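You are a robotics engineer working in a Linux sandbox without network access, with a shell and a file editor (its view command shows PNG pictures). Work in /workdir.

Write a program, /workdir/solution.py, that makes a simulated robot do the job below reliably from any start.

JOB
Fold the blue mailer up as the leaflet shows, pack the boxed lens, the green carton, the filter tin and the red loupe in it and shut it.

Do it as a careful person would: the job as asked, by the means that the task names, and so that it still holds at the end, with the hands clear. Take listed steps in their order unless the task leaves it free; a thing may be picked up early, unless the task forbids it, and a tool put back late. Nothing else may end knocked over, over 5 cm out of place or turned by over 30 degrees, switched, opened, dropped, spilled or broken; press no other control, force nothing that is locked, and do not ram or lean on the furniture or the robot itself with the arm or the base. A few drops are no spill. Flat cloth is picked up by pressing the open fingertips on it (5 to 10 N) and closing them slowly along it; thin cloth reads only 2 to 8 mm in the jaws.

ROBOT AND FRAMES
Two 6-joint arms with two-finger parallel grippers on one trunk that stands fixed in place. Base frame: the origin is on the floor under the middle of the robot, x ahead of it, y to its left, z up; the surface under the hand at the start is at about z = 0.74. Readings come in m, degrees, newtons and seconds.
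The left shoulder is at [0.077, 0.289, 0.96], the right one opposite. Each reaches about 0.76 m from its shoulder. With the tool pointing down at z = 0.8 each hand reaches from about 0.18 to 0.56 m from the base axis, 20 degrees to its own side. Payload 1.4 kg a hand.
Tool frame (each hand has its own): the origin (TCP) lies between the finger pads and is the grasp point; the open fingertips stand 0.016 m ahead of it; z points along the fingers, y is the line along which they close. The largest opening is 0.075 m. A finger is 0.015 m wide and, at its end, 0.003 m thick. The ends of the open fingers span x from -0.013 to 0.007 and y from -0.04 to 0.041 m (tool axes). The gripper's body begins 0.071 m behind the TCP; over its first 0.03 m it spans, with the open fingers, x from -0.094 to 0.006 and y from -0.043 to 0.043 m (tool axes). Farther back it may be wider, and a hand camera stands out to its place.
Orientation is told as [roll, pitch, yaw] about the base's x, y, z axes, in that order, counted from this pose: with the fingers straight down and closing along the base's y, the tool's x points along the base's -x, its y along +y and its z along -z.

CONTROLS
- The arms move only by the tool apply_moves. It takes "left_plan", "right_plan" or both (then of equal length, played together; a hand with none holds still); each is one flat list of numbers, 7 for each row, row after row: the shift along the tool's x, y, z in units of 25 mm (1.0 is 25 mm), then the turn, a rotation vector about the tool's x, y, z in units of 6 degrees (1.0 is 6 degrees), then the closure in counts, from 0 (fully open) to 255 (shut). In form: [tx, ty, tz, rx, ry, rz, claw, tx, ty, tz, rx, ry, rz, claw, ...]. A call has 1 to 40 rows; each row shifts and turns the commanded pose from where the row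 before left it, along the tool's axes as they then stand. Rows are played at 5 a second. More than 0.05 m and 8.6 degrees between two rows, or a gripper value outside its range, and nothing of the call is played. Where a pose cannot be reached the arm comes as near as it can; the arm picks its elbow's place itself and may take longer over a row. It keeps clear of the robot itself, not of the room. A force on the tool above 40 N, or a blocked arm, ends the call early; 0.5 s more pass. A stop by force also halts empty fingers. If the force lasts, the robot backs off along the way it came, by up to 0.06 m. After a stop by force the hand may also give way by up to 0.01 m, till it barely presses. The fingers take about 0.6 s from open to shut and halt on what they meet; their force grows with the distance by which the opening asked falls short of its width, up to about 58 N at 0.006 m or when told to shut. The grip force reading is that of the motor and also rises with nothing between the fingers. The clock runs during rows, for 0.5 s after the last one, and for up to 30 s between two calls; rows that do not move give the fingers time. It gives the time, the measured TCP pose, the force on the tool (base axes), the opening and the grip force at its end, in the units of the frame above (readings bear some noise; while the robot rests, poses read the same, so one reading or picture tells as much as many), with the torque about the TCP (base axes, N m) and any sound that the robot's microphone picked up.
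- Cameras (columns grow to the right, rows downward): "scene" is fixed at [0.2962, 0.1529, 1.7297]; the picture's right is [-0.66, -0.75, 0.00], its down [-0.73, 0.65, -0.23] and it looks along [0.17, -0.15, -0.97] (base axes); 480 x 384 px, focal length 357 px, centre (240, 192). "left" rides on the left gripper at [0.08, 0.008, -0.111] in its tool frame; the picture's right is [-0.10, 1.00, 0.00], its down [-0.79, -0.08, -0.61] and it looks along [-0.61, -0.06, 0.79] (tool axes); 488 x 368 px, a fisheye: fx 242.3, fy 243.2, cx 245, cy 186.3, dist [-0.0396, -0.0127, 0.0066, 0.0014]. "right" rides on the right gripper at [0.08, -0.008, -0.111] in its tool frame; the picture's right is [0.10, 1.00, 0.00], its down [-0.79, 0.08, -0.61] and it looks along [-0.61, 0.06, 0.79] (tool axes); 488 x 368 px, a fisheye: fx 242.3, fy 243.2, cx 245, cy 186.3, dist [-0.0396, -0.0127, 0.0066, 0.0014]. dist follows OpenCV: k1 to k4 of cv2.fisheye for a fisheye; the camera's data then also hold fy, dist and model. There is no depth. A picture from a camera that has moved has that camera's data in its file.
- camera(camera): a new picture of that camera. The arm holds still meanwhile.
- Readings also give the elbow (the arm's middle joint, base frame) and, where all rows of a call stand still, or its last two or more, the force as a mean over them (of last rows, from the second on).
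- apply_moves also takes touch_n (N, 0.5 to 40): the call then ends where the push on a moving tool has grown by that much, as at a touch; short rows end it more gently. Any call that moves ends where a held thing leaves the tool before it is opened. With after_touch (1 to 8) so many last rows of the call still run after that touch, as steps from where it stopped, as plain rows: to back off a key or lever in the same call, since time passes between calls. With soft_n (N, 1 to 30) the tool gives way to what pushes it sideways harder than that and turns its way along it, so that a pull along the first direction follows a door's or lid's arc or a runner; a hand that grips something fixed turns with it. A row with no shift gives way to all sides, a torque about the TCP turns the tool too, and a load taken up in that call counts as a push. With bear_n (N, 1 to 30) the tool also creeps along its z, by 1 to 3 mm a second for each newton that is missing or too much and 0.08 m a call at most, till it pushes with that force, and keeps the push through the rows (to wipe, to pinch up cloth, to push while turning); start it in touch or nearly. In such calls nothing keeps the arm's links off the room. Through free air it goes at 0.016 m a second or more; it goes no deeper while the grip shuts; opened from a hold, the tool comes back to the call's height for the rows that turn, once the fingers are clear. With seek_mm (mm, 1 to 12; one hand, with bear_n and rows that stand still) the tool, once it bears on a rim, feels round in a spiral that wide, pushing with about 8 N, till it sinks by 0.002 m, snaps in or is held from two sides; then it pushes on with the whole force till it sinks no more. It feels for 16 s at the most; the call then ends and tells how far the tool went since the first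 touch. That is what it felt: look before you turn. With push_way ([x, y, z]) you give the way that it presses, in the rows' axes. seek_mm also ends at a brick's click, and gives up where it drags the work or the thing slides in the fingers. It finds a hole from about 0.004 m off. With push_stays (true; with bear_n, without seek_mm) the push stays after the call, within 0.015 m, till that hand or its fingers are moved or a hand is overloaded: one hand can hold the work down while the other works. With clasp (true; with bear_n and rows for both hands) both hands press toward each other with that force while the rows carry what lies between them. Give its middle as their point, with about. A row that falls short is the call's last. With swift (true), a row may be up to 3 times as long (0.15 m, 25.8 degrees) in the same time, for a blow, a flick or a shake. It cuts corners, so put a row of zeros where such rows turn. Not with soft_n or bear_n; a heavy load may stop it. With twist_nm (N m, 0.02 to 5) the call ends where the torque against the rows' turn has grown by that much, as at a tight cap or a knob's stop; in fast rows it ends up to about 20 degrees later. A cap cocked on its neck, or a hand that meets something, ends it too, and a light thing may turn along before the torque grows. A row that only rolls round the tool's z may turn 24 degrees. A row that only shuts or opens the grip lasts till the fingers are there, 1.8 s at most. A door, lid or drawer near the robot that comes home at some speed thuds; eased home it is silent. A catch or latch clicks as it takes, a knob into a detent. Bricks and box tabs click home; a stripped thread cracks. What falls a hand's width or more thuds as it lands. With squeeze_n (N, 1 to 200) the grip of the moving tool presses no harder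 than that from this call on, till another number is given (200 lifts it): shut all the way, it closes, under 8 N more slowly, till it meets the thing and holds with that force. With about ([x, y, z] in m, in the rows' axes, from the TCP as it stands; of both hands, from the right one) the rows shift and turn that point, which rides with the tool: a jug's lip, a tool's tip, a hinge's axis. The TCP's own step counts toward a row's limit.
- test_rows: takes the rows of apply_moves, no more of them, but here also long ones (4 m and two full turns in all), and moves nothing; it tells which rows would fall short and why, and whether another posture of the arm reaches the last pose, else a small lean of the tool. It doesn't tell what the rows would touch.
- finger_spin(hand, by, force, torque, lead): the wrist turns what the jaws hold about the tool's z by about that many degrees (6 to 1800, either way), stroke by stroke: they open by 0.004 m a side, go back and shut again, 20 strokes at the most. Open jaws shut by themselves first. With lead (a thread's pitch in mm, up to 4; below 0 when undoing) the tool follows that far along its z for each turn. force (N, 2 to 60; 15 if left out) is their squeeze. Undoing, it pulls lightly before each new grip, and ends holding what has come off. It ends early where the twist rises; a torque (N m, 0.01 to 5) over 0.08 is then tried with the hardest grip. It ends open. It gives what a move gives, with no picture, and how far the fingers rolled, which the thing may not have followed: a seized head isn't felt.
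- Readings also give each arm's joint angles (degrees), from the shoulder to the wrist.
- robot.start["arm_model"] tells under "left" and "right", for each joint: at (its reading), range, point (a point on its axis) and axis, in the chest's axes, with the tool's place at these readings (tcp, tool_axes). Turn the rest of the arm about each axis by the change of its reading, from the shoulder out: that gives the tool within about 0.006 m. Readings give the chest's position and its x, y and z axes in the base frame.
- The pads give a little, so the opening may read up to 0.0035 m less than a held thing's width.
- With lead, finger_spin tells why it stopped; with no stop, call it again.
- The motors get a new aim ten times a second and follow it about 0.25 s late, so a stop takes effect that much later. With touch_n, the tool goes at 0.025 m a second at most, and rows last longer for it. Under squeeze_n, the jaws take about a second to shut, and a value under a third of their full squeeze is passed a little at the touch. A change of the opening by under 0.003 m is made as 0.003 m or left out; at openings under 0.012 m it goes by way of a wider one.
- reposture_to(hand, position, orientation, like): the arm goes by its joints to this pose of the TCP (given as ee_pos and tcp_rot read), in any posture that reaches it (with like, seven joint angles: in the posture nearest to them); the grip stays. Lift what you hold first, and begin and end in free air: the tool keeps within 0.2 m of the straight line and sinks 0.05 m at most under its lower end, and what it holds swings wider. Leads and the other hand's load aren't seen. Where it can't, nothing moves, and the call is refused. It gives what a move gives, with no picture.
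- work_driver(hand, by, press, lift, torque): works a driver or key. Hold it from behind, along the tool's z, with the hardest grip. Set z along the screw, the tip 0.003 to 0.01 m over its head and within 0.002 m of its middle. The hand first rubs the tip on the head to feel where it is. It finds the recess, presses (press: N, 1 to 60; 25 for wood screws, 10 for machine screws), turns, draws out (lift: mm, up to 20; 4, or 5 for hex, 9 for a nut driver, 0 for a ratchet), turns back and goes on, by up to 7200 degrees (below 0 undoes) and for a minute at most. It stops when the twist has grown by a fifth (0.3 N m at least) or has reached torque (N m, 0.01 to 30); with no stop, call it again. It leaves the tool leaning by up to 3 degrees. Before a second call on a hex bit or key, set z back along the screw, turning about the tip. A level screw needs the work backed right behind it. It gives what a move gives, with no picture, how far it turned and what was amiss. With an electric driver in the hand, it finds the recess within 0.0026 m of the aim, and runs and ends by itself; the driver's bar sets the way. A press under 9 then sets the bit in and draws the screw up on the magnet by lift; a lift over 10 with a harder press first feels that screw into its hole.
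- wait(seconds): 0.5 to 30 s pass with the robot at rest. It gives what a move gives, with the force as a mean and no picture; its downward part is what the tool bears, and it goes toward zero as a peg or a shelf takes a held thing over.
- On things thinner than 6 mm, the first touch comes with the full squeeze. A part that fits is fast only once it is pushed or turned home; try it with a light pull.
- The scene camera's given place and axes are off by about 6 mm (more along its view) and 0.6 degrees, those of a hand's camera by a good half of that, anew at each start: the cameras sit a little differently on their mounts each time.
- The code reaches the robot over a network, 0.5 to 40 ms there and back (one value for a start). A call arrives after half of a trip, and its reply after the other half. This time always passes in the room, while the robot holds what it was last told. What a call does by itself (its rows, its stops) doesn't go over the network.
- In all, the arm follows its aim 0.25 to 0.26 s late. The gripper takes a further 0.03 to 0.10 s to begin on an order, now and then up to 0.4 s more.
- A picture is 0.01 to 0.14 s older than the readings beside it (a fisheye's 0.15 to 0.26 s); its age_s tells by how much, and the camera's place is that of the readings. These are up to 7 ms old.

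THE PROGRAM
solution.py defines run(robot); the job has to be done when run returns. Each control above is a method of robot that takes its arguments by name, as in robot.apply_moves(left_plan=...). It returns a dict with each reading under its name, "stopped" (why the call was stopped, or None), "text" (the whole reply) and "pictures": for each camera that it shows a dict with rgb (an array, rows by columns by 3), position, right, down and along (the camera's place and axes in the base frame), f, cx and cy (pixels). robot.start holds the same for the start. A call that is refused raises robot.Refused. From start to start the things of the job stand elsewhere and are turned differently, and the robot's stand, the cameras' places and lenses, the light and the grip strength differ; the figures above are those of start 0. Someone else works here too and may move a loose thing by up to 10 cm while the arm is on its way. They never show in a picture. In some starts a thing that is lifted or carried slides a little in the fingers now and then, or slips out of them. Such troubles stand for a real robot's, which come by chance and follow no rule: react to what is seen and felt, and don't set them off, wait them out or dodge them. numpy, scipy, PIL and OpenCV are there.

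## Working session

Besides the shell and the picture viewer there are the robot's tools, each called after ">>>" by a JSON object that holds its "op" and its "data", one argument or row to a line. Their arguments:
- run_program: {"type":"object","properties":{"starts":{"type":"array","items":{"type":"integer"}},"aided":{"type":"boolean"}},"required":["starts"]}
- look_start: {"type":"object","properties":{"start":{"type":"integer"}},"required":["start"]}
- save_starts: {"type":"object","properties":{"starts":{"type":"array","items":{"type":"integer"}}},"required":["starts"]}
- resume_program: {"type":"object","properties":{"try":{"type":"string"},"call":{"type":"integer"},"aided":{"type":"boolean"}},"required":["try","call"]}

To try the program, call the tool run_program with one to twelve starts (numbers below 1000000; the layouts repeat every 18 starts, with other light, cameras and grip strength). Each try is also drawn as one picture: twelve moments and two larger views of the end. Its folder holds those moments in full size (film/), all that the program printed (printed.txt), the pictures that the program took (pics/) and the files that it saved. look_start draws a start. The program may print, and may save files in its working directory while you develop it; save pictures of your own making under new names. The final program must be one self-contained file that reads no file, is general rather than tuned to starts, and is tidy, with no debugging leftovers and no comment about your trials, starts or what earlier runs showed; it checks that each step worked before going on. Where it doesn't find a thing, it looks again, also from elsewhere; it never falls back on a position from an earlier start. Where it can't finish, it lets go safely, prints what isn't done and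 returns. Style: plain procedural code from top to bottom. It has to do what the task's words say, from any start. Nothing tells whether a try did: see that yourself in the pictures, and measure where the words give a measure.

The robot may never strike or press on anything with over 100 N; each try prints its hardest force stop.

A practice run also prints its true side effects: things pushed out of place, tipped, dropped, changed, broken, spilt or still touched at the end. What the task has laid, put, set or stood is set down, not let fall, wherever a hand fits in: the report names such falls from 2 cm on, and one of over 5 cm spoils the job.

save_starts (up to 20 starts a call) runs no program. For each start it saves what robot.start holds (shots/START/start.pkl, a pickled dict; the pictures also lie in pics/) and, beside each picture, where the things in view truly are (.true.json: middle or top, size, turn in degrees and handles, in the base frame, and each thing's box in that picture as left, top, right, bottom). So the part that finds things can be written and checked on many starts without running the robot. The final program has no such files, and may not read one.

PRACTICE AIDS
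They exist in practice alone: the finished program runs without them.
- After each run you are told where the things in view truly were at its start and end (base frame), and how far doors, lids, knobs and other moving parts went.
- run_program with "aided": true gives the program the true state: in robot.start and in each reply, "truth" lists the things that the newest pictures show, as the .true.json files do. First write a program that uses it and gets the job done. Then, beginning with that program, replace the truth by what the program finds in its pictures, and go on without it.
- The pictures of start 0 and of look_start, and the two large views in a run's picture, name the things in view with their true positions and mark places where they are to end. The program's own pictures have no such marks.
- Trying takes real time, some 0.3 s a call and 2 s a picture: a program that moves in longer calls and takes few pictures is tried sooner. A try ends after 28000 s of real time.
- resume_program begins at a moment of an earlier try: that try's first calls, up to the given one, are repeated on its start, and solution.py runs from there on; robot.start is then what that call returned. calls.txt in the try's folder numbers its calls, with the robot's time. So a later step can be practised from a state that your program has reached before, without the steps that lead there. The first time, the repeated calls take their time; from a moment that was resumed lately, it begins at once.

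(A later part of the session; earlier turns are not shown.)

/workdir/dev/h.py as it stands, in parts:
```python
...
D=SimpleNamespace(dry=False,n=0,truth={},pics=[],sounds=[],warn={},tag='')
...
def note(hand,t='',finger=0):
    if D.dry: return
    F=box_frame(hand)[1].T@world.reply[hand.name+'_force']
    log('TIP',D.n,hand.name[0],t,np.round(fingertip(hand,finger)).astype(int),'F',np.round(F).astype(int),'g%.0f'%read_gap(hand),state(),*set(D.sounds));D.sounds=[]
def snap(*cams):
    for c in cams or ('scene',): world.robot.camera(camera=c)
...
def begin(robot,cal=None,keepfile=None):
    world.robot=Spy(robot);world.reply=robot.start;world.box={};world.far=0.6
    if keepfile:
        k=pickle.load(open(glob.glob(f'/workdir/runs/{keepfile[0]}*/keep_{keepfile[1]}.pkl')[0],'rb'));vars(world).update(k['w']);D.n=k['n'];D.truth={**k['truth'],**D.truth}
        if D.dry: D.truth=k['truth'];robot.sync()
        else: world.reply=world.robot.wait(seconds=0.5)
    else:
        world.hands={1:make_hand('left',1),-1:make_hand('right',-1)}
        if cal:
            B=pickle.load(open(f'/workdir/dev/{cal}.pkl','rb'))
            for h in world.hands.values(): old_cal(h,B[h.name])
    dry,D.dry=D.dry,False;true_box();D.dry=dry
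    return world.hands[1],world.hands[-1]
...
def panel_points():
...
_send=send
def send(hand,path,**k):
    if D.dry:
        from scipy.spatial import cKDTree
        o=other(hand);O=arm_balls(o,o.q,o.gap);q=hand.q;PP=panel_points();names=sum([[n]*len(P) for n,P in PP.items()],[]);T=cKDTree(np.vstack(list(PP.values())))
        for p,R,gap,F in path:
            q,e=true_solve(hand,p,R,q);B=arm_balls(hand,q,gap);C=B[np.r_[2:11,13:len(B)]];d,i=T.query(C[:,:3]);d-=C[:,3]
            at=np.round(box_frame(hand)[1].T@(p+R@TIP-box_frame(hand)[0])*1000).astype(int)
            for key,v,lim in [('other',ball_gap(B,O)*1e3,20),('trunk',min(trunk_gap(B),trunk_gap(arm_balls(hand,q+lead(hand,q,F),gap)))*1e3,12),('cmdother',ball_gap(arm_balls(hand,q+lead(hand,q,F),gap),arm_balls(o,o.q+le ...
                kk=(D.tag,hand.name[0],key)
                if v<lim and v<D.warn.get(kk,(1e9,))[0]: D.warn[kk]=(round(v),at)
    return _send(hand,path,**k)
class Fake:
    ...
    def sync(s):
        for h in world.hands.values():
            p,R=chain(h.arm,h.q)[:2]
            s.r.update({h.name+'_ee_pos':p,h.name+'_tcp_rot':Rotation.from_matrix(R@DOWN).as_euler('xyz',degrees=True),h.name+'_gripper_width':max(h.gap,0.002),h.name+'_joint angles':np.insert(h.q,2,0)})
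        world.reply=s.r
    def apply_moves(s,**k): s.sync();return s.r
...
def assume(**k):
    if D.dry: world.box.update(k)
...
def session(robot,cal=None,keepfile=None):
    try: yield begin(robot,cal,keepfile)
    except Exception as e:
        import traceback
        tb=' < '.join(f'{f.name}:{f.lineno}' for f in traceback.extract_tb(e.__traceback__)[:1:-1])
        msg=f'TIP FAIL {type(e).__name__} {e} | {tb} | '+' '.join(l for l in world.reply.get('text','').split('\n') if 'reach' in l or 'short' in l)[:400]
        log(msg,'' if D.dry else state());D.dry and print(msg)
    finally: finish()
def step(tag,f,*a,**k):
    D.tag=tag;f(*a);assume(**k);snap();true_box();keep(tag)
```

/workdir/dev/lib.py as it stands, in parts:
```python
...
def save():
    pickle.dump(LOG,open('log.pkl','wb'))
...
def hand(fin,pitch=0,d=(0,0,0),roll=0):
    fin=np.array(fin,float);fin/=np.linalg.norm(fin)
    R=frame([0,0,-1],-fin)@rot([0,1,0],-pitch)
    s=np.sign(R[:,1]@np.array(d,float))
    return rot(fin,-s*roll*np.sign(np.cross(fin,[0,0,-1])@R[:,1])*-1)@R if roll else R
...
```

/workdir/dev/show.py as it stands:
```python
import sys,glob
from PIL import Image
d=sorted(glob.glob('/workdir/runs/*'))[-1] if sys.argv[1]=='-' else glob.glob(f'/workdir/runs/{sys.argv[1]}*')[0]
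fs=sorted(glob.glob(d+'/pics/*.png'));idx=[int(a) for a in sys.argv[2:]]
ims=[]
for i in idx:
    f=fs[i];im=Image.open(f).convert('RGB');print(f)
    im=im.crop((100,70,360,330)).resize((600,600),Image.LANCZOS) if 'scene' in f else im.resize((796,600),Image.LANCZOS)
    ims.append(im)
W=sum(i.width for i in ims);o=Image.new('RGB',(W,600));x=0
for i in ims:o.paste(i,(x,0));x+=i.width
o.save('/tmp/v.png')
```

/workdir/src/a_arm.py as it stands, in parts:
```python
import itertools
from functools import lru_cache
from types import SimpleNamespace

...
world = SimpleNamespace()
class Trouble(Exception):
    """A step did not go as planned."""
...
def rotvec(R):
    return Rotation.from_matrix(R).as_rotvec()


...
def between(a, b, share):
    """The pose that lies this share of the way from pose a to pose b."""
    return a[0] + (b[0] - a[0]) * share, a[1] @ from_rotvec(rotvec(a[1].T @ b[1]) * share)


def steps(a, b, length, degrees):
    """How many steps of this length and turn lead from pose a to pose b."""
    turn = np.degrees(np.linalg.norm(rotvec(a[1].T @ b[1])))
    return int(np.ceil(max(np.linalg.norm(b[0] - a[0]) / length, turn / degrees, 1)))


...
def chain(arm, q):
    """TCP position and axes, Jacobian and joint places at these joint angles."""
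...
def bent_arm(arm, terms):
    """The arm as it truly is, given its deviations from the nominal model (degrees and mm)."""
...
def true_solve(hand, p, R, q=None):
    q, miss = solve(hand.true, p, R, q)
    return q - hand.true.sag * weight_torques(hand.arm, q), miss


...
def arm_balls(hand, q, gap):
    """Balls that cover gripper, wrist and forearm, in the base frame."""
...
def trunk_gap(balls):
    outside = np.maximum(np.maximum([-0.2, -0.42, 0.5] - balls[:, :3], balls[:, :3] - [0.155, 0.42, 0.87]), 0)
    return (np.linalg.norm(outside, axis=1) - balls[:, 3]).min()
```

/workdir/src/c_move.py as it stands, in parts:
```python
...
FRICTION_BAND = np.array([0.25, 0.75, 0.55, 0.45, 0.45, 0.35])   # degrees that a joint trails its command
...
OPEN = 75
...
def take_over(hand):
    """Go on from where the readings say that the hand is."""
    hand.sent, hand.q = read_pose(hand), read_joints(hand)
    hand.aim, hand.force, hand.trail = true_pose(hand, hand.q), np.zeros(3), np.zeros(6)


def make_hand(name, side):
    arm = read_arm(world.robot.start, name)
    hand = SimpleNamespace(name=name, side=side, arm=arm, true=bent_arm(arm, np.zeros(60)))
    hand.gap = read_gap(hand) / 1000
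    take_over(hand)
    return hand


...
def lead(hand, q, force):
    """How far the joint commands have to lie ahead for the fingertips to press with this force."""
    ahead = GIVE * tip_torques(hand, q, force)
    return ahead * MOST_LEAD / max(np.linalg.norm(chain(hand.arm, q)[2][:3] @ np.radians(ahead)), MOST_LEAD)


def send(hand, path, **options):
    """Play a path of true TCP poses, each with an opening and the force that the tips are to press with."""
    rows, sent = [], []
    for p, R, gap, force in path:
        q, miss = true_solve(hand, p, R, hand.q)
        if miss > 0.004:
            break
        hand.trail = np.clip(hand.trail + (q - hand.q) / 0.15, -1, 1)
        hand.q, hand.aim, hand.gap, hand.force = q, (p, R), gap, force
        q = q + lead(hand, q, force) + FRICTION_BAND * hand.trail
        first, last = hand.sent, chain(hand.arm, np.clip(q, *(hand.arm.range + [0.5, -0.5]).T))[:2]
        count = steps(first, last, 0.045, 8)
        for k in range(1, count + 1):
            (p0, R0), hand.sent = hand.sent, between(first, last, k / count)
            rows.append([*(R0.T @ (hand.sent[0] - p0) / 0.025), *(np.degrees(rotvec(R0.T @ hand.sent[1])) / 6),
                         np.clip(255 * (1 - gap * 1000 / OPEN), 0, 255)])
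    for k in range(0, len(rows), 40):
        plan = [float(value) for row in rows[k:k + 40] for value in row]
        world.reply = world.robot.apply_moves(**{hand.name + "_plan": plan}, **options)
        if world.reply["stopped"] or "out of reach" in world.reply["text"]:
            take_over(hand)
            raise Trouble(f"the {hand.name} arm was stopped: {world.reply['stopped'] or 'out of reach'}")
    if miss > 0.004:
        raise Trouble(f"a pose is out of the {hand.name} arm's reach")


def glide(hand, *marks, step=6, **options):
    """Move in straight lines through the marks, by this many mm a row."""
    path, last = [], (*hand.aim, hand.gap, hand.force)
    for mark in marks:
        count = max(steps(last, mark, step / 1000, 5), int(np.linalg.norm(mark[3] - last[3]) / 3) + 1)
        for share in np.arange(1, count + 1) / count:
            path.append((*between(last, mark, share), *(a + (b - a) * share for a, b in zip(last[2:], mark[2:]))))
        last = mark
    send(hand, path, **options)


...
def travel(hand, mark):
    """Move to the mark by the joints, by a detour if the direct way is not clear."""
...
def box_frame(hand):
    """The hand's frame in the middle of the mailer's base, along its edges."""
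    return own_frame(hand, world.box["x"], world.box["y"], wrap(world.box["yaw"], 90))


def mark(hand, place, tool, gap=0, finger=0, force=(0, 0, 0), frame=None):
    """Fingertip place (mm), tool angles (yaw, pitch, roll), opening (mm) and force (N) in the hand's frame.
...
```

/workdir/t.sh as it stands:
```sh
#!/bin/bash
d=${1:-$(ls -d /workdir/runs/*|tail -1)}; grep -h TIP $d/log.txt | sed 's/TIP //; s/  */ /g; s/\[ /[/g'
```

>>> {"op": "resume_program", "data": {
  "try": "043_start4",
  "call": 154,
  "aided": true
}}

```text
start 4: the program ran to its end; ended at 454 s after 40 calls; force stops 0; side effects: mailer is still touched; picture: runs/045_start4/film.png
truly, at the start (base frame, m): blue mailer middle [0.368, 0.029, 0.741], turned -2.0 degrees; boxed lens middle [0.557, 0.261, 0.753], turned -4.0 degrees; blue mailer inside top [0.368, 0.033, 0.743], turned -2.0 degrees; green carton middle [0.381, 0.359, 0.751], turned -169.0 degrees; filter tin middle [0.271, -0.317, 0.75], turned -48.0 degrees; red loupe middle [0.526, -0.381, 0.754], turned -46.0 degrees; blue mailer lid middle [0.374, 0.204, 0.741], turned to -0.0 degrees (shut 90.0, open 0.0); blue mailer back wall middle [0.371, 0.117, 0.741], turned to -0.0 degrees (shut 90.0, open 0.0); blue mailer left lid wing middle [0.271, 0.209, 0.741], turned to 0.0 degrees (shut 90.0, open 0.0); blue mailer front wall middle [0.364, -0.058, 0.741], turned to 0.0 degrees (shut 90.0, open 0.0); blue mailer left back ear middle [0.255, 0.12, 0.741], turned to 0.0 degrees (shut 90.0, open 0.0); blue mailer tuck flap middle [0.377, 0.286, 0.741], turned to -0.0 degrees (shut 90.0, open 0.0); blue mailer right lid wing middle [0.478, 0.201, 0.741], turned to 0.0 degrees (shut 90.0, open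 0.0); blue mailer right back ear middle [0.487, 0.111, 0.741], turned to 0.0 degrees (shut 90.0, open 0.0); blue mailer right front ear middle [0.48, -0.062, 0.741], turned to -0.0 degrees (shut 90.0, open 0.0); blue mailer left front ear middle [0.248, -0.053, 0.741], turned to -0.0 degrees (shut 90.0, open 0.0)
truly, at the end (base frame, m): blue mailer middle [0.39, 0.001, 0.741], turned -90.0 degrees; boxed lens middle [0.557, 0.261, 0.753], turned -4.0 degrees; green carton middle [0.381, 0.36, 0.751], turned -169.0 degrees; filter tin middle [0.271, -0.317, 0.75], turned -48.0 degrees; red loupe middle [0.526, -0.381, 0.754], turned -46.0 degrees; blue mailer front wall middle [0.327, 0.001, 0.77], turned to 81.3 degrees (shut 90.0, open 0.0); blue mailer right front ear middle [0.353, -0.091, 0.773], turned to 84.6 degrees (shut 90.0, open 0.0); blue mailer right back ear middle [0.432, -0.09, 0.775], turned to 86.0 degrees (shut 90.0, open 0.0); blue mailer left inner wall middle [0.39, 0.142, 0.792], turned to 85.0 degrees (shut 90.0, open 0.0); blue mailer back wall middle [0.457, 0.001, 0.77], turned to 74.1 degrees (shut 90.0, open 0.0); blue mailer left front ear middle [0.351, 0.103, 0.772], turned to 64.6 degrees (shut 90.0, open 0.0); blue mailer left back ear middle [0.432, 0.093, 0.775], turned to 85.7 degrees (shut 90.0, open 0.0); blue mailer right outer wall middle [0.39, -0.121, 0.742], turned to 0.8 degrees (shut 90.0, open 0.0); blue mailer left lid wing middle [0.482, 0.105, 0.854], turned to 0.9 degrees (shut 90.0, open 0.0); blue mailer left outer wall middle [0.39, 0.122, 0.752], turned to 21.3 degrees (shut 90.0, open 0.0); blue mailer left wall top middle [0.39, 0.152, 0.764], turned to 9.7 degrees (shut 90.0, open 0.0)
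truly, parts that move: blue mailer lid turns from 90 (shut) to 0 (open) degrees: -0 at the start, -0 to 0.1 on the way, 0.1 at the end; blue mailer back wall turns from 90 (shut) to 0 (open) degrees: -0 at the start, -0 to 91.5 on the way, 74.1 at the end; blue mailer left lid wing turns from 90 (shut) to 0 (open) degrees: 0 at the start, 0 to 0.9 on the way, 0.9 at the end; blue mailer front wall turns from 90 (shut) to 0 (open) degrees: 0 at the start, 0 to 91.4 on the way, 81.3 at the end; blue mailer left back ear turns from 90 (shut) to 0 (open) degrees: 0 at the start, 0 to 90.4 on the way, 85.7 at the end; blue mailer tuck flap turns from 90 (shut) to 0 (open) degrees: -0 at the start, -0 to -0 on the way, -0 at the end; blue mailer right lid wing turns from 90 (shut) to 0 (open) degrees: 0 at the start, 0 to 0.9 on the way, 0.9 at the end; blue mailer right back ear turns from 90 (shut) to 0 (open) degrees: 0 at the start, 0 to 86.1 on the way, 86 at the end
```

```bash
cd /workdir; ./t.sh
```

```text
157 l back [115 60 117] F [0 3 0] g0 front=75 back=92 tuck=85 fearR=85 bearR=86 fearL=83 bearL=86 topL=11 innerL=88 X=390 yaw=-90
158 l back [163 94 121] F [-1 -2 0] g0 back=84
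160 l front [69 -67 38] F [-1 -3 0] g0 front=91
161 l front [79 -95 90] F [0 0 0] g0 front=82
== keep walls call 162 
165 l grip [158 -3 26] F [2 -2 3] g2 topL=8 innerL=83
166 l lifted [142 -4 63] F [10 -2 0] g2 outerR=3 outerL=23 topL=10 innerL=80 tilt=3
168 l rest [126 -1 102] F [0 -1 -1] g45 back=74 outerR=1 outerL=12 tilt=0
170 l (76, 1) [169 -2 1] F [1 0 2] g0 outerL=8
171 l (51, 3) [155 -4 1] F [9 -3 6] g0 
172 l (49, 20) [153 -3 12] F [9 -1 1] g0 outerL=19
173 l (47, 45) [122 0 39] F [1 0 -2] g0 outerL=57
174 l (45, 66) [100 -1 49] F [2 0 -2] g0 fearL=89 bearL=88 outerL=86
175 l (50, 45) [129 -3 34] F [-1 1 1] g0 fearL=83 bearL=86 outerL=51
== keep side2 call 177 outerL=40
178 l (165, 75, 40, 75) [165 0 75] F [1 0 0] g75 
179 l (122, 28, 40, 75) [157 -3 12] F [10 -2 3] g75 outerL=6 topL=14 innerL=113
180 l (110, 40, 40, 72) [100 -1 45] F [2 0 0] g72 fearL=90 bearL=90 outerL=28 innerL=128
181 l (100, 45, 40, 66) [85 0 53] F [0 0 1] g66 fearL=83 bearL=86 innerL=111
182 l (100, 45, 20, 52) [84 0 50] F [0 -2 -1] g52 topL=11 innerL=88
183 l (99, 45, 5, 48) [90 -4 41] F [0 0 1] g49 
184 l (97, 25, 0, 48) [88 -4 18] F [1 -1 0] g49 fearL=71
185 l (97, 20, 0, 30) [91 -2 14] F [-1 -1 0] g30 fearL=64 outerL=22
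186 l (97, 20, 0, 18) [95 -2 18] F [0 0 -1] g18 
187 l (96, 20, 0, 0) [95 -2 18] F [0 1 -1] g0 
188 l (96, 20, 0, 0) [95 -3 18] F [0 0 -1] g0 
189 l (96, 20, 0, 0) [95 -2 18] F [-1 1 0] g0 
192 l open [105 0 18] F [1 -1 0] g30 fearL=60 outerL=19 innerL=85
193 l up [105 -1 98] F [1 0 -1] g30 fearL=65 outerL=21
== keep side3 call 194 
```

```bash
cd /workdir; cat > solution.py <<'E'
exec(open('/workdir/dev/h.py').read())
def roll_side(hand):
    def grip(z, gap, turn=0):
        r, z = rot(Z, turn)[:2, :2] @ [60, z]
        return mark(hand, (93 + r, 0, z), (0, 25, 8 - 0.5 * turn), gap)
    def pad(u,z,roll,gap,force=(0,0,0)): return mark(hand,(u,0,z),(0,25,roll),gap,1,force)
    travel(hand, grip(90, 45))
    glide(hand, grip(28, 45), step=12)
    glide(hand, *[grip(28, 0)]*4)
    note(hand,'grip')
    glide(hand, *(grip(28, 0, turn) for turn in np.linspace(5, 42, 5)))
    note(hand, 'lifted')
    glide(hand, grip(28, 0, 18), step=10)
    glide(hand, *[grip(28, 45, 18)] * 3)
    note(hand,'rest');assume(outerL=15)
    for a in [(168,25,25,70),(163,2,42,75),(147,5,42,75,(-1,0,1)),(140,20,42,75,(-1,0,2)),(126,35,42,75,(-3,0,2)),(110,43,42,75,(-4,0,1)),(100,45,40,70,(-4,0,0)),(100,45,20,52,(-3,0,0)),(99,45,5,48,(-2,0,-2)),(97,25,0,46,(-2,0,-3)),(97,20,0,30),(97,20,0,18),(96,20,0,0),(96,20,0,0),(96,20,0,0)]:
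        glide(hand,*[pad(*a)]*2);note(hand,a[:4],1)
    snap('scene',hand.name)
    glide(hand,*[pad(105,20,0,30)]*3);note(hand,'open',1)
    glide(hand,pad(105,80,10,30),step=12);note(hand,'up',1)
def run(robot):
  with session(robot,keepfile=('045','walls')) as (L,R):
    step('roll',roll_side,L)
if __name__=='__main__': run(Fake(4))
E
cd /tmp && python3 /workdir/solution.py
```

```text
  near ('roll', 'l', 'innerL') (-8, array([153,   0,  28]))
  near ('roll', 'l', 'tuck') (-10, array([90,  0, 62]))
  near ('roll', 'l', 'fearL') (-1, array([96,  0, 20]))
```

>>> {"op": "resume_program", "data": {
  "try": "045_start4",
  "call": 162,
  "aided": true
}}

```text
start 4: the program ran to its end; ended at 443 s after 27 calls; force stops 0; side effects: mailer is still touched; picture: runs/046_start4/film.png
truly, at the start (base frame, m): blue mailer middle [0.368, 0.029, 0.741], turned -2.0 degrees; boxed lens middle [0.557, 0.261, 0.753], turned -4.0 degrees; blue mailer inside top [0.368, 0.033, 0.743], turned -2.0 degrees; green carton middle [0.381, 0.359, 0.751], turned -169.0 degrees; filter tin middle [0.271, -0.317, 0.75], turned -48.0 degrees; red loupe middle [0.526, -0.381, 0.754], turned -46.0 degrees; blue mailer lid middle [0.374, 0.204, 0.741], turned to -0.0 degrees (shut 90.0, open 0.0); blue mailer back wall middle [0.371, 0.117, 0.741], turned to -0.0 degrees (shut 90.0, open 0.0); blue mailer left lid wing middle [0.271, 0.209, 0.741], turned to 0.0 degrees (shut 90.0, open 0.0); blue mailer front wall middle [0.364, -0.058, 0.741], turned to 0.0 degrees (shut 90.0, open 0.0); blue mailer left back ear middle [0.255, 0.12, 0.741], turned to 0.0 degrees (shut 90.0, open 0.0); blue mailer tuck flap middle [0.377, 0.286, 0.741], turned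 to -0.0 degrees (shut 90.0, open 0.0); blue mailer right lid wing middle [0.478, 0.201, 0.741], turned to 0.0 degrees (shut 90.0, open 0.0); blue mailer right back ear middle [0.487, 0.111, 0.741], turned to 0.0 degrees (shut 90.0, open 0.0); blue mailer right front ear middle [0.48, -0.062, 0.741], turned to -0.0 degrees (shut 90.0, open 0.0); blue mailer left front ear middle [0.248, -0.053, 0.741], turned to -0.0 degrees (shut 90.0, open 0.0)
truly, at the end (base frame, m): blue mailer middle [0.406, -0.008, 0.741], turned -101.0 degrees; boxed lens middle [0.557, 0.261, 0.753], turned -4.0 degrees; blue mailer inside top [0.41, -0.009, 0.743], turned -101.0 degrees; green carton middle [0.381, 0.36, 0.751], turned -169.0 degrees; filter tin middle [0.271, -0.317, 0.75], turned -48.0 degrees; red loupe middle [0.526, -0.381, 0.754], turned -46.0 degrees; blue mailer left inner wall middle [0.427, 0.099, 0.807], turned to 89.0 degrees (shut 90.0, open 0.0); blue mailer left front ear middle [0.387, 0.091, 0.773], turned to 83.3 degrees (shut 90.0, open 0.0); blue mailer front wall middle [0.344, 0.004, 0.77], turned to 81.3 degrees (shut 90.0, open 0.0); blue mailer right front ear middle [0.352, -0.092, 0.773], turned to 84.6 degrees (shut 90.0, open 0.0); blue mailer left wall top middle [0.431, 0.122, 0.79], turned to 9.5 degrees (shut 90.0, open 0.0); blue mailer right back ear middle [0.425, -0.105, 0.772], turned to 86.0 degrees (shut 90.0, open 0.0); blue mailer back wall middle [0.468, -0.019, 0.77], turned to 83.5 degrees (shut 90.0, open 0.0); blue mailer left outer wall middle [0.427, 0.102, 0.764], turned to 50.9 degrees (shut 90.0, open 0.0); blue mailer right outer wall middle [0.384, -0.128, 0.742], turned to 0.5 degrees (shut 90.0, open 0.0); blue mailer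 left back ear middle [0.459, 0.076, 0.772], turned to 85.8 degrees (shut 90.0, open 0.0)
truly, parts that move: blue mailer lid turns from 90 (shut) to 0 (open) degrees: -0 at the start, -0 to 0.1 on the way, 0.1 at the end; blue mailer back wall turns from 90 (shut) to 0 (open) degrees: -0 at the start, -0 to 91.5 on the way, 83.5 at the end; blue mailer left lid wing turns from 90 (shut) to 0 (open) degrees: 0 at the start, 0 to 0.9 on the way, 0.9 at the end; blue mailer front wall turns from 90 (shut) to 0 (open) degrees: 0 at the start, 0 to 91.4 on the way, 81.3 at the end; blue mailer left back ear turns from 90 (shut) to 0 (open) degrees: 0 at the start, 0 to 110.9 on the way, 85.8 at the end; blue mailer tuck flap turns from 90 (shut) to 0 (open) degrees: -0 at the start, -0 to -0 on the way, -0 at the end; blue mailer right lid wing turns from 90 (shut) to 0 (open) degrees: 0 at the start, 0 to 0.9 on the way, 0.9 at the end; blue mailer right back ear turns from 90 (shut) to 0 (open) degrees: 0 at the start, 0 to 86.1 on the way, 86 at the end
```

```bash
cd /workdir; ./t.sh
```

```text
166 l grip [160 -3 24] F [0 -2 2] g2 front=82 back=84 tuck=85 fearR=85 bearR=86 fearL=83 bearL=86 topL=6 innerL=78 X=390 yaw=-90
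167 l lifted [138 -3 60] F [4 0 0] g2 outerL=34 topL=9 innerL=65
169 l rest [145 -1 43] F [0 0 0] g45 outerL=13 innerL=70
170 l (168, 25, 25, 70) [167 0 25] F [0 0 0] g70 
171 l (163, 2, 42, 75) [161 -2 2] F [0 0 2] g72 
172 l (147, 5, 42, 75) [144 -4 6] F [1 -1 -1] g72 outerL=17
173 l (140, 20, 42, 75) [137 -3 21] F [1 -1 -2] g73 outerL=31
174 l (126, 35, 42, 75) [122 -3 37] F [3 -1 -2] g73 outerL=55
175 l (110, 43, 42, 75) [102 -2 45] F [3 0 -3] g73 fearL=88 bearL=88 outerL=82
176 l (100, 45, 40, 70) [95 -2 47] F [4 0 1] g70 fearL=91 bearL=92 outerL=91
177 l (100, 45, 20, 52) [110 2 45] F [8 -1 1] g52 back=80 fearL=86 bearL=86 outerL=72 topL=12 innerL=98
178 l (99, 45, 5, 48) [112 16 54] F [11 0 6] g48 innerL=102 X=400 Y=-4 yaw=-96
179 l (97, 25, 0, 46) [108 27 54] F [16 -3 16] g45 innerL=104 X=406 Y=-8 yaw=-101
180 l (97, 20, 0, 30) [83 34 51] F [2 -1 12] g32 front=80 back=84 fearL=101 bearL=111 outerL=92 topL=8 innerL=108
181 l (97, 20, 0, 18) [84 34 50] F [3 -2 10] g27 bearL=106 topL=-2 innerL=120
182 l (96, 20, 0, 0) [84 35 51] F [0 0 7] g13 fearL=90 bearL=91 outerL=90 topL=15 innerL=133
183 l (96, 20, 0, 0) [85 35 51] F [2 1 7] g12 topL=23 innerL=131
184 l (96, 20, 0, 0) [85 36 51] F [1 1 8] g12 topL=26
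187 l open [91 17 31] F [0 1 2] g30 topL=16
188 l up [104 -1 80] F [0 0 -1] g30 fearL=83 bearL=86 outerL=51 topL=10 innerL=89
== keep roll call 189 
```

```bash
cd /workdir; sed -i 's/def pad(u,z,roll,gap,force=(0,0,0)): return mark(hand,(u,0,z),(0,25,roll),gap,1,force)/def pad(u,z,roll,gap,force=(0,0,0)): return mark(hand,(u,0,z),(0,40-roll*0.35,roll),gap,1,force)/; s/assume(outerL=15)/assume(outerL=15,back=88)/' solution.py; cd /tmp && python3 /workdir/solution.py
```

```text
  near ('roll', 'l', 'innerL') (-8, array([153,   0,  28]))
  near ('roll', 'l', 'tuck') (-12, array([75,  0, 49]))
  near ('roll', 'l', 'fearL') (-5, array([96,  0, 20]))
```

```bash
cd /workdir; cat > /tmp/o2.py <<'E'
exec(open('/workdir/dev/h.py').read())
with session(Fake(4),keepfile=('045','walls')) as (L,R):
  for back in (83,90):
   world.box['back']=back;PP=panel_points()
   for tool in ((0,25,0),(0,38,0),(0,45,0),(0,38,12),(0,30,20),(0,45,12)):
    for v in (0,-15):
      m=mark(L,(99,v,45),tool,48,1);q,e=true_solve(L,*m[:2]);B=arm_balls(L,q,.048)
      o=[]
      for n in ('tuck','wingL','front'):
        d=cKDTree(PP[n]).query(B[:,:3])[0]-B[:,3];o.append((n,round(d.min()*1e3),int(d.argmin())))
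      print(back,tool,v,o,round(trunk_gap(B)*1e3),len(B))
  print(np.round((B[-16:,:3]-box_frame(L)[0])@box_frame(L)[1]*1e3))
E
cd /tmp; python3 o2.py
```

```text
83 (0, 25, 0) 0 [('tuck', 0, 29), ('wingL', 26, 33), ('front', 55, 4)] 81 54
83 (0, 25, 0) -15 [('tuck', 3, 25), ('wingL', 41, 33), ('front', 42, 2)] 66 54
83 (0, 38, 0) 0 [('tuck', 8, 25), ('wingL', 48, 21), ('front', 45, 4)] 65 54
83 (0, 38, 0) -15 [('tuck', 22, 25), ('wingL', 63, 21), ('front', 33, 4)] 50 54
83 (0, 45, 0) 0 [('tuck', 22, 25), ('wingL', 60, 21), ('front', 39, 7)] 60 54
83 (0, 45, 0) -15 [('tuck', 36, 25), ('wingL', 75, 21), ('front', 28, 4)] 45 54
83 (0, 38, 12) 0 [('tuck', 7, 25), ('wingL', 47, 21), ('front', 50, 15)] 65 54
83 (0, 38, 12) -15 [('tuck', 22, 25), ('wingL', 62, 21), ('front', 39, 13)] 50 54
83 (0, 30, 20) 0 [('tuck', 4, 25), ('wingL', 33, 21), ('front', 57, 15)] 74 54
83 (0, 30, 20) -15 [('tuck', 14, 25), ('wingL', 48, 21), ('front', 44, 13)] 59 54
83 (0, 45, 12) 0 [('tuck', 22, 25), ('wingL', 59, 21), ('front', 44, 15)] 60 54
83 (0, 45, 12) -15 [('tuck', 37, 25), ('wingL', 74, 21), ('front', 34, 15)] 45 54
90 (0, 25, 0) 0 [('tuck', -12, 34), ('wingL', 7, 33), ('front', 55, 4)] 81 54
90 (0, 25, 0) -15 [('tuck', -4, 29), ('wingL', 21, 33), ('front', 42, 2)] 66 54
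90 (0, 38, 0) 0 [('tuck', -8, 25), ('wingL', 31, 21), ('front', 45, 4)] 65 54
90 (0, 38, 0) -15 [('tuck', -1, 25), ('wingL', 46, 21), ('front', 33, 4)] 50 54
90 (0, 45, 0) 0 [('tuck', -1, 25), ('wingL', 42, 21), ('front', 39, 7)] 60 54
90 (0, 45, 0) -15 [('tuck', 14, 25), ('wingL', 57, 21), ('front', 28, 4)] 45 54
90 (0, 38, 12) 0 [('tuck', -11, 25), ('wingL', 30, 21), ('front', 50, 15)] 65 54
90 (0, 38, 12) -15 [('tuck', 1, 25), ('wingL', 45, 21), ('front', 39, 13)] 50 54
90 (0, 30, 20) 0 [('tuck', -3, 25), ('wingL', 18, 10), ('front', 57, 15)] 74 54
90 (0, 30, 20) -15 [('tuck', 0, 25), ('wingL', 33, 21), ('front', 44, 13)] 59 54
90 (0, 45, 12) 0 [('tuck', 1, 25), ('wingL', 42, 21), ('front', 44, 15)] 60 54
90 (0, 45, 12) -15 [('tuck', 15, 25), ('wingL', 57, 21), ('front', 34, 15)] 45 54
[[  94. -129.  140.]
 [  91. -140.  122.]
 [  87. -152.  105.]
 [  82. -168.   85.]
 [ 229. -267.  468.]
 [ 214. -247.  434.]
 [ 200. -228.  400.]
 [ 185. -209.  366.]
 [ 170. -189.  331.]
 [ 155. -170.  297.]
 [ 141. -151.  263.]
 [ 141. -151.  263.]
 [ 125. -130.  236.]
 [ 110. -109.  209.]
 [  92.  -88.  237.]
 [  76.  -69.  262.]]
```

```bash
cd /workdir; sed -i 's/mark(hand,(u,0,z),(0,40-roll\*0.35,roll),gap,1,force)/mark(hand,(u,-12,z),(0,45-roll*0.4,roll),gap,1,force)/' solution.py; cd /tmp && python3 /workdir/solution.py
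```

```text
  near ('roll', 'l', 'innerL') (-8, array([153,   0,  28]))
  near ('roll', 'l', 'tuck') (-6, array([124,   0,  58]))
  near ('roll', 'l', 'fearL') (-3, array([ 96, -12,  20]))
```

>>> {"op": "resume_program", "data": {
  "try": "045_start4",
  "call": 162,
  "aided": true
}}

```text
start 4: the program ran to its end; ended at 436 s after 18 calls; force stops 0; side effects: mailer left side is still touched; mailer left inner is still touched; picture: runs/047_start4/film.png
truly, at the start (base frame, m): blue mailer middle [0.368, 0.029, 0.741], turned -2.0 degrees; boxed lens middle [0.557, 0.261, 0.753], turned -4.0 degrees; blue mailer inside top [0.368, 0.033, 0.743], turned -2.0 degrees; green carton middle [0.381, 0.359, 0.751], turned -169.0 degrees; filter tin middle [0.271, -0.317, 0.75], turned -48.0 degrees; red loupe middle [0.526, -0.381, 0.754], turned -46.0 degrees; blue mailer lid middle [0.374, 0.204, 0.741], turned to -0.0 degrees (shut 90.0, open 0.0); blue mailer back wall middle [0.371, 0.117, 0.741], turned to -0.0 degrees (shut 90.0, open 0.0); blue mailer left lid wing middle [0.271, 0.209, 0.741], turned to 0.0 degrees (shut 90.0, open 0.0); blue mailer front wall middle [0.364, -0.058, 0.741], turned to 0.0 degrees (shut 90.0, open 0.0); blue mailer left back ear middle [0.255, 0.12, 0.741], turned to 0.0 degrees (shut 90.0, open 0.0); blue mailer tuck flap middle [0.377, 0.286, 0.741], turned to -0.0 degrees (shut 90.0, open 0.0); blue mailer right lid wing middle [0.478, 0.201, 0.741], turned to 0.0 degrees (shut 90.0, open 0.0); blue mailer right back ear middle [0.487, 0.111, 0.741], turned to 0.0 degrees (shut 90.0, open 0.0); blue mailer right front ear middle [0.48, -0.062, 0.741], turned to -0.0 degrees (shut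 90.0, open 0.0); blue mailer left front ear middle [0.248, -0.053, 0.741], turned to -0.0 degrees (shut 90.0, open 0.0)
truly, at the end (base frame, m): blue mailer middle [0.39, 0.001, 0.742], turned -90.0 degrees; boxed lens middle [0.557, 0.261, 0.753], turned -4.0 degrees; green carton middle [0.381, 0.36, 0.751], turned -169.0 degrees; filter tin middle [0.271, -0.317, 0.75], turned -48.0 degrees; red loupe middle [0.526, -0.381, 0.754], turned -46.0 degrees; blue mailer left front ear middle [0.352, 0.091, 0.773], turned to 89.9 degrees (shut 90.0, open 0.0); blue mailer left inner wall middle [0.39, 0.079, 0.78], turned to 127.7 degrees (shut 90.0, open 0.0); blue mailer left outer wall middle [0.39, 0.094, 0.771], turned to 90.4 degrees (shut 90.0, open 0.0); blue mailer left wall top middle [0.39, 0.093, 0.803], turned to 26.7 degrees (shut 90.0, open 0.0); blue mailer left back ear middle [0.426, 0.091, 0.772], turned to 90.0 degrees (shut 90.0, open 0.0); blue mailer front wall middle [0.327, 0.001, 0.77], turned to 80.9 degrees (shut 90.0, open 0.0); blue mailer back wall middle [0.453, 0.001, 0.77], turned to 83.1 degrees (shut 90.0, open 0.0); blue mailer right front ear middle [0.353, -0.091, 0.773], turned to 84.6 degrees (shut 90.0, open 0.0); blue mailer right back ear middle [0.427, -0.09, 0.772], turned to 86.1 degrees (shut 90.0, open 0.0); blue mailer right outer wall middle [0.39, -0.121, 0.742], turned to 0.1 degrees (shut 90.0, open 0.0); blue mailer lid middle [0.463, 0.001, 0.856], turned to 0.1 degrees (shut 90.0, open 0.0)
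truly, parts that move: blue mailer lid turns from 90 (shut) to 0 (open) degrees: -0 at the start, -0 to 0.1 on the way, 0.1 at the end; blue mailer back wall turns from 90 (shut) to 0 (open) degrees: -0 at the start, -0 to 83.7 on the way, 83.1 at the end; blue mailer left lid wing turns from 90 (shut) to 0 (open) degrees: 0 at the start, 0 to 0.9 on the way, 0.9 at the end; blue mailer front wall turns from 90 (shut) to 0 (open) degrees: 0 at the start, 0 to 82 on the way, 80.9 at the end; blue mailer left back ear turns from 90 (shut) to 0 (open) degrees: 0 at the start, 0 to 94.3 on the way, 90 at the end; blue mailer tuck flap turns from 90 (shut) to 0 (open) degrees: -0 at the start, -0 to -0 on the way, -0 at the end; blue mailer right lid wing turns from 90 (shut) to 0 (open) degrees: 0 at the start, 0 to 0.9 on the way, 0.9 at the end; blue mailer right back ear turns from 90 (shut) to 0 (open) degrees: 0 at the start, 0 to 86.1 on the way, 86.1 at the end
```

```bash
cd /workdir; ./t.sh
```

```text
166 l grip [160 -3 24] F [0 -2 4] g2 front=82 back=84 tuck=85 fearR=85 bearR=86 fearL=83 bearL=86 topL=4 innerL=79 X=390 yaw=-90
167 l lifted [139 -4 60] F [4 -1 0] g2 outerL=34 topL=8 innerL=65
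169 l rest [145 -2 42] F [-1 0 0] g45 outerL=13 innerL=70
170 l (168, 25, 25, 70) [168 -12 24] F [0 0 2] g70 
171 l (163, 2, 42, 75) [162 -12 1] F [1 -1 1] g72 
172 l (147, 5, 42, 75) [145 -10 8] F [2 -1 -1] g73 outerL=19
173 l (140, 20, 42, 75) [137 -9 24] F [1 0 -2] g73 outerL=34
174 l (126, 35, 42, 75) [122 -9 39] F [2 -1 -2] g73 outerL=56
175 l (110, 43, 42, 75) [102 -9 48] F [2 0 -1] g73 fearL=88 bearL=88 outerL=82
176 l (100, 45, 40, 70) [95 -9 49] F [3 0 1] g70 fearL=92 bearL=92 outerL=91
177 l (100, 45, 20, 52) [95 -10 49] F [2 -1 -1] g52 bearL=94 innerL=79
178 l (99, 45, 5, 48) [96 -11 44] F [2 0 1] g49 fearL=90 bearL=90 topL=12 innerL=102
179 l (97, 25, 0, 46) [96 -14 22] F [2 1 2] g46 topL=14 innerL=120
FAIL Trouble the left arm was stopped: stopped in row 3 (left hand): the held thing left the tool; the commanded pose is now the measured one | send:79 < send:81 < glide:92 < roll_side:17 < step:128 | topL=27 innerL=128
```

```bash
cd /workdir; python3 - <<'E'
s=open('src/c_move.py').read()
a=s.index("def send(");b=s.index("def glide(")
s=s[:a]+'''def send(hand, path, **options):
    """Play a path of true TCP poses, each with an opening and the force that the tips are to press with."""
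    rows, sources = [], []
    for index, (p, R, gap, force) in enumerate(path):
        q, miss = true_solve(hand, p, R, hand.q)
        if miss > 0.004:
            break
        hand.trail = np.clip(hand.trail + (q - hand.q) / 0.15, -1, 1)
        hand.q, hand.aim, hand.gap, hand.force = q, (p, R), gap, force
        q = q + lead(hand, q, force) + FRICTION_BAND * hand.trail
        first, last = hand.sent, chain(hand.arm, np.clip(q, *(hand.arm.range + [0.5, -0.5]).T))[:2]
        count = steps(first, last, 0.045, 8)
        for k in range(1, count + 1):
            (p0, R0), hand.sent = hand.sent, between(first, last, k / count)
            rows.append([*(R0.T @ (hand.sent[0] - p0) / 0.025), *(np.degrees(rotvec(R0.T @ hand.sent[1])) / 6),
                         np.clip(255 * (1 - gap * 1000 / OPEN), 0, 255)])
            sources.append(index)
    for k in range(0, len(rows), 40):
        plan = [float(value) for row in rows[k:k + 40] for value in row]
        world.reply = world.robot.apply_moves(**{hand.name + "_plan": plan}, **options)
        why = world.reply["stopped"] or "out of reach" in world.reply["text"] and "out of reach"
        if why:
            take_over(hand)
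            row = re.search(r"row (\\d+).*held thing left", why)
            if row and not hand.load:      # card that gives way between the fingers reads as a thing that left them
                return send(hand, path[sources[min(k + int(row[1]) - 1, len(rows) - 1)]:], **options)
            raise Trouble(f"the {hand.name} arm was stopped: {why}")
    if miss > 0.004:
        raise Trouble(f"a pose is out of the {hand.name} arm's reach")


'''+s[b:]
s=s.replace("hand = SimpleNamespace(name=name, side=side, arm=arm, true=bent_arm(arm, np.zeros(60)))","hand = SimpleNamespace(name=name, side=side, arm=arm, true=bent_arm(arm, np.zeros(60)), load=None)")
open('src/c_move.py','w').write(s)
s=open('src/a_arm.py').read()
s=s.replace("import itertools\n","import itertools\nimport re\n")
open('src/a_arm.py','w').write(s)
s=open('dev/h.py').read()
s=s.replace("        if D.dry: D.truth=k['truth'];robot.sync()","        for h in world.hands.values(): vars(h).setdefault('load',None)\n        if D.dry: D.truth=k['truth'];robot.sync()")
open('dev/h.py','w').write(s)
E
cd /tmp && python3 /workdir/solution.py
```

```text
  near ('roll', 'l', 'innerL') (-8, array([153,   0,  28]))
  near ('roll', 'l', 'tuck') (-6, array([124,   0,  58]))
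  near ('roll', 'l', 'fearL') (-3, array([ 96, -12,  20]))
```

>>> {"op": "resume_program", "data": {
  "try": "045_start4",
  "call": 162,
  "aided": true
}}

```text
start 4: the program ran to its end; ended at 443 s after 27 calls; force stops 0; side effects: mailer is still touched; picture: runs/048_start4/film.png
truly, at the start (base frame, m): blue mailer middle [0.368, 0.029, 0.741], turned -2.0 degrees; boxed lens middle [0.557, 0.261, 0.753], turned -4.0 degrees; blue mailer inside top [0.368, 0.033, 0.743], turned -2.0 degrees; green carton middle [0.381, 0.359, 0.751], turned -169.0 degrees; filter tin middle [0.271, -0.317, 0.75], turned -48.0 degrees; red loupe middle [0.526, -0.381, 0.754], turned -46.0 degrees; blue mailer lid middle [0.374, 0.204, 0.741], turned to -0.0 degrees (shut 90.0, open 0.0); blue mailer back wall middle [0.371, 0.117, 0.741], turned to -0.0 degrees (shut 90.0, open 0.0); blue mailer left lid wing middle [0.271, 0.209, 0.741], turned to 0.0 degrees (shut 90.0, open 0.0); blue mailer front wall middle [0.364, -0.058, 0.741], turned to 0.0 degrees (shut 90.0, open 0.0); blue mailer left back ear middle [0.255, 0.12, 0.741], turned to 0.0 degrees (shut 90.0, open 0.0); blue mailer tuck flap middle [0.377, 0.286, 0.741], turned to -0.0 degrees (shut 90.0, open 0.0); blue mailer right lid wing middle [0.478, 0.201, 0.741], turned to 0.0 degrees (shut 90.0, open 0.0); blue mailer right back ear middle [0.487, 0.111, 0.741], turned to 0.0 degrees (shut 90.0, open 0.0); blue mailer right front ear middle [0.48, -0.062, 0.741], turned to -0.0 degrees (shut 90.0, open 0.0); blue mailer left front ear middle [0.248, -0.053, 0.741], turned to -0.0 degrees (shut 90.0, open 0.0)
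truly, at the end (base frame, m): blue mailer middle [0.39, 0.001, 0.741], turned -90.0 degrees; boxed lens middle [0.557, 0.261, 0.753], turned -4.0 degrees; green carton middle [0.381, 0.36, 0.751], turned -169.0 degrees; filter tin middle [0.271, -0.317, 0.75], turned -48.0 degrees; red loupe middle [0.526, -0.381, 0.754], turned -46.0 degrees; blue mailer left inner wall middle [0.39, 0.104, 0.8], turned to 87.6 degrees (shut 90.0, open 0.0); blue mailer left wall top middle [0.39, 0.131, 0.79], turned to 27.6 degrees (shut 90.0, open 0.0); blue mailer left front ear middle [0.352, 0.094, 0.773], turned to 83.3 degrees (shut 90.0, open 0.0); blue mailer front wall middle [0.327, 0.001, 0.77], turned to 81.6 degrees (shut 90.0, open 0.0); blue mailer right front ear middle [0.353, -0.091, 0.773], turned to 84.6 degrees (shut 90.0, open 0.0); blue mailer right back ear middle [0.427, -0.09, 0.772], turned to 86.1 degrees (shut 90.0, open 0.0); blue mailer back wall middle [0.452, 0.002, 0.77], turned to 83.3 degrees (shut 90.0, open 0.0); blue mailer left outer wall middle [0.39, 0.113, 0.764], turned to 51.6 degrees (shut 90.0, open 0.0); blue mailer left back ear middle [0.426, 0.093, 0.772], turned to 85.8 degrees (shut 90.0, open 0.0); blue mailer right outer wall middle [0.39, -0.121, 0.742], turned to 0.1 degrees (shut 90.0, open 0.0); blue mailer left lid wing middle [0.462, 0.105, 0.857], turned to 0.9 degrees (shut 90.0, open 0.0)
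truly, parts that move: blue mailer lid turns from 90 (shut) to 0 (open) degrees: -0 at the start, -0 to 0.1 on the way, 0.1 at the end; blue mailer back wall turns from 90 (shut) to 0 (open) degrees: -0 at the start, -0 to 83.7 on the way, 83.3 at the end; blue mailer left lid wing turns from 90 (shut) to 0 (open) degrees: 0 at the start, 0 to 0.9 on the way, 0.9 at the end; blue mailer front wall turns from 90 (shut) to 0 (open) degrees: 0 at the start, 0 to 82 on the way, 81.6 at the end; blue mailer left back ear turns from 90 (shut) to 0 (open) degrees: 0 at the start, 0 to 92.6 on the way, 85.8 at the end; blue mailer tuck flap turns from 90 (shut) to 0 (open) degrees: -0 at the start, -0 to -0 on the way, -0 at the end; blue mailer right lid wing turns from 90 (shut) to 0 (open) degrees: 0 at the start, 0 to 0.9 on the way, 0.9 at the end; blue mailer right back ear turns from 90 (shut) to 0 (open) degrees: 0 at the start, 0 to 86.1 on the way, 86.1 at the end
```

```bash
cd /workdir; ./t.sh | tail -12; python3 dev/show.py - -2 -1
```

```text
176 l (100, 45, 40, 70) [95 -10 49] F [3 -1 1] g70 fearL=90 bearL=90 outerL=90
177 l (100, 45, 20, 52) [95 -10 49] F [3 0 0] g52 fearL=92 bearL=93 innerL=79
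178 l (99, 45, 5, 48) [97 -11 44] F [2 0 1] g50 fearL=90 bearL=90 topL=12 innerL=102
179 l (97, 25, 0, 46) [96 -14 21] F [2 -1 1] g46 innerL=121
180 l (97, 20, 0, 30) [97 -11 19] F [0 -2 4] g29 topL=26 innerL=128
181 l (97, 20, 0, 18) [97 -11 19] F [0 1 -1] g18 topL=42 innerL=124
182 l (96, 20, 0, 0) [96 -11 19] F [-4 2 -6] g8 topL=56
183 l (96, 20, 0, 0) [95 -11 19] F [-5 2 -6] g8 innerL=123
184 l (96, 20, 0, 0) [95 -11 19] F [-5 3 -6] g8 
187 l open [101 -10 21] F [0 -1 2] g30 topL=39 innerL=119
188 l up [105 -13 79] F [0 0 -1] g30 fearL=83 bearL=86 outerL=52 topL=28 innerL=88
== keep roll call 189 
/workdir/runs/048_start4/pics/233_left.png
/workdir/runs/048_start4/pics/236_scene.png
```

View /tmp/v.png

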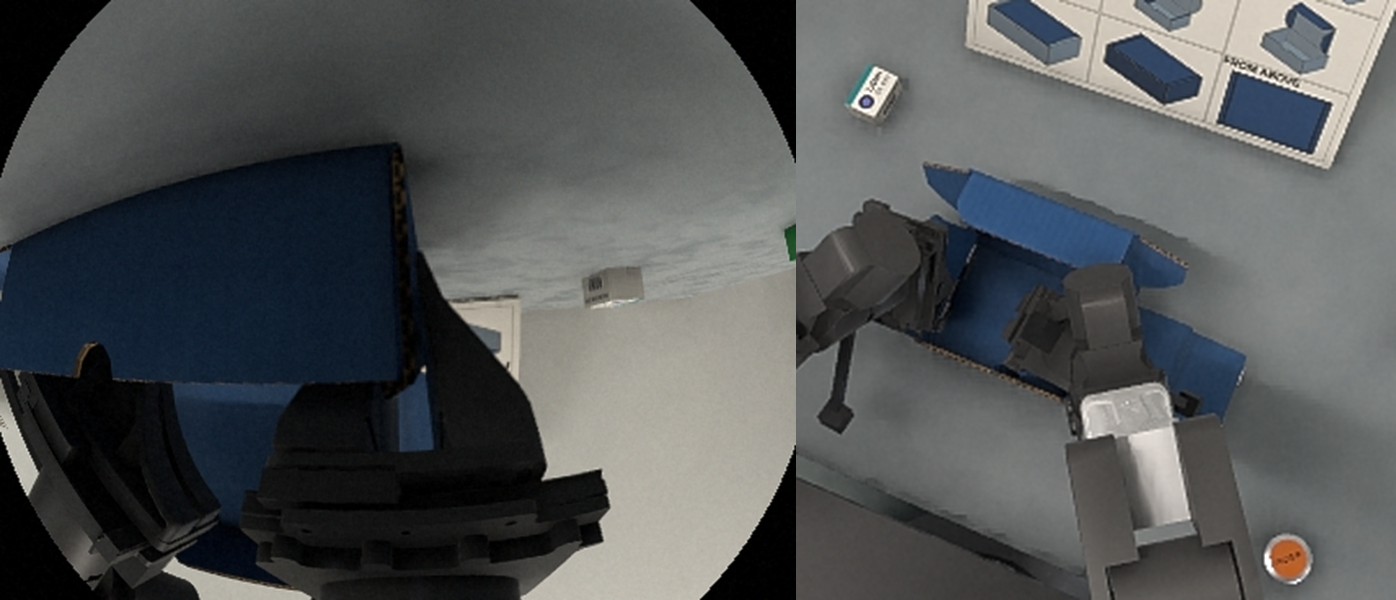

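```bash
cd /workdir; grep -n -i "click\|sound\|heard" runs/048_start4/calls.txt | head; ls runs/002*/pics | head -30; ls /workdir/*.png /workdir/dev/*.png 2>/dev/null
```

```text
000_left.json
000_left.png
000_right.json
000_right.png
000_scene.json
000_scene.png
017_left.json
017_left.png
021_right.json
021_right.png
022_scene.json
022_scene.png
024_right.json
024_right.png
025_left.json
025_left.png
027_right.json
027_right.png
030_right.json
030_right.png
035_left.json
035_left.png
036_scene.json
036_scene.png
```

```bash
cd /workdir; ls /tmp/*leaf* 2>/dev/null; python3 - <<'E'
from PIL import Image
import glob
fs=sorted(glob.glob('/workdir/runs/00[1-4]*/pics/*_[lr]*.png'))
print(len(fs));print([f[14:] for f in fs][:40])
E
```

```text
61
['002_start15/pics/000_left.png', '002_start15/pics/000_right.png', '002_start15/pics/017_left.png', '002_start15/pics/021_right.png', '002_start15/pics/024_right.png', '002_start15/pics/025_left.png', '002_start15/pics/027_right.png', '002_start15/pics/030_right.png', '002_start15/pics/035_left.png', '003_start9/pics/000_left.png', '003_start9/pics/000_right.png', '003_start9/pics/005_right.png', '003_start9/pics/008_right.png', '003_start9/pics/014_right.png', '003_start9/pics/017_right.png', '004_start7/pics/000_left.png', '004_start7/pics/000_right.png', '004_start7/pics/006_right.png', '004_start7/pics/011_right.png', '004_start7/pics/016_right.png', '004_start7/pics/019_right.png', '004_start7/pics/023_right.png', '004_start7/pics/027_right.png', '004_start7/pics/030_right.png', '004_start7/pics/034_right.png', '004_start7/pics/037_right.png', '004_start7/pics/041_right.png', '004_start7/pics/044_right.png', '004_start7/pics/048_right.png', '004_start7/pics/051_right.png', '004_start7/pics/056_right.png', '004_start7/pics/059_right.png',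 '004_start7/pics/063_right.png', '004_start7/pics/067_right.png', '004_start7/pics/072_right.png', '004_start7/pics/076_right.png', '004_start7/pics/081_right.png', '004_start7/pics/085_right.png', '004_start7/pics/089_right.png', '004_start7/pics/096_left.png']
```

```bash
cd /workdir; python3 - <<'E'
from PIL import Image
import glob
fs=sorted(glob.glob('/workdir/runs/002*/pics/*_[lr]*.png'))[2:]
o=Image.new('RGB',(488*3,368*2))
for i,f in enumerate(fs[1:7]): o.paste(Image.open(f),(i%3*488,i//3*368))
o.save('/tmp/v.png')
E
```

```text
(no output)
```

View /tmp/v.png

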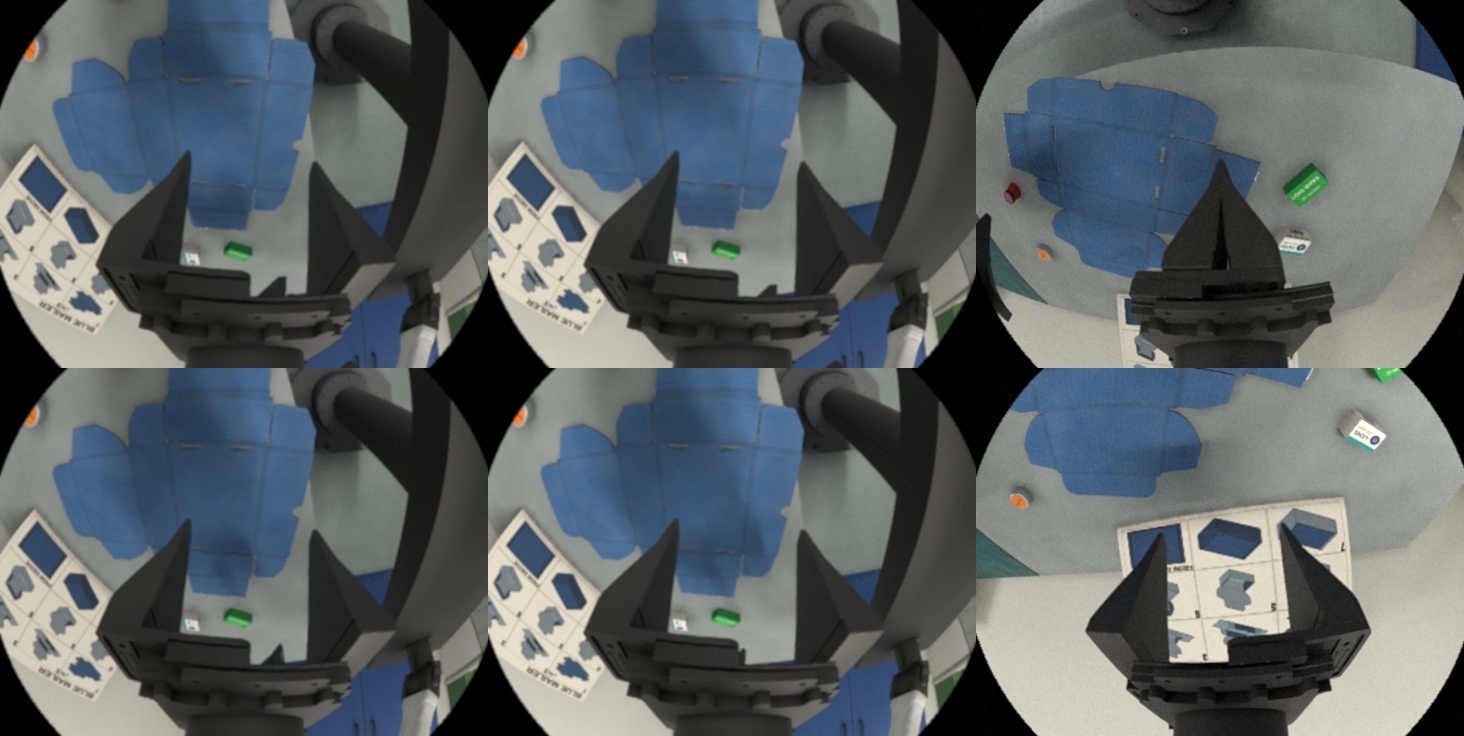

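```bash
cd /workdir; python3 - <<'E'
from PIL import Image
im=Image.open('/workdir/runs/042_start4/pics/166_scene.png').convert('RGB')
im.crop((160,0,370,150)).resize((1260,900),Image.LANCZOS).save('/tmp/v.png')
E
```

```text
(no output)
```

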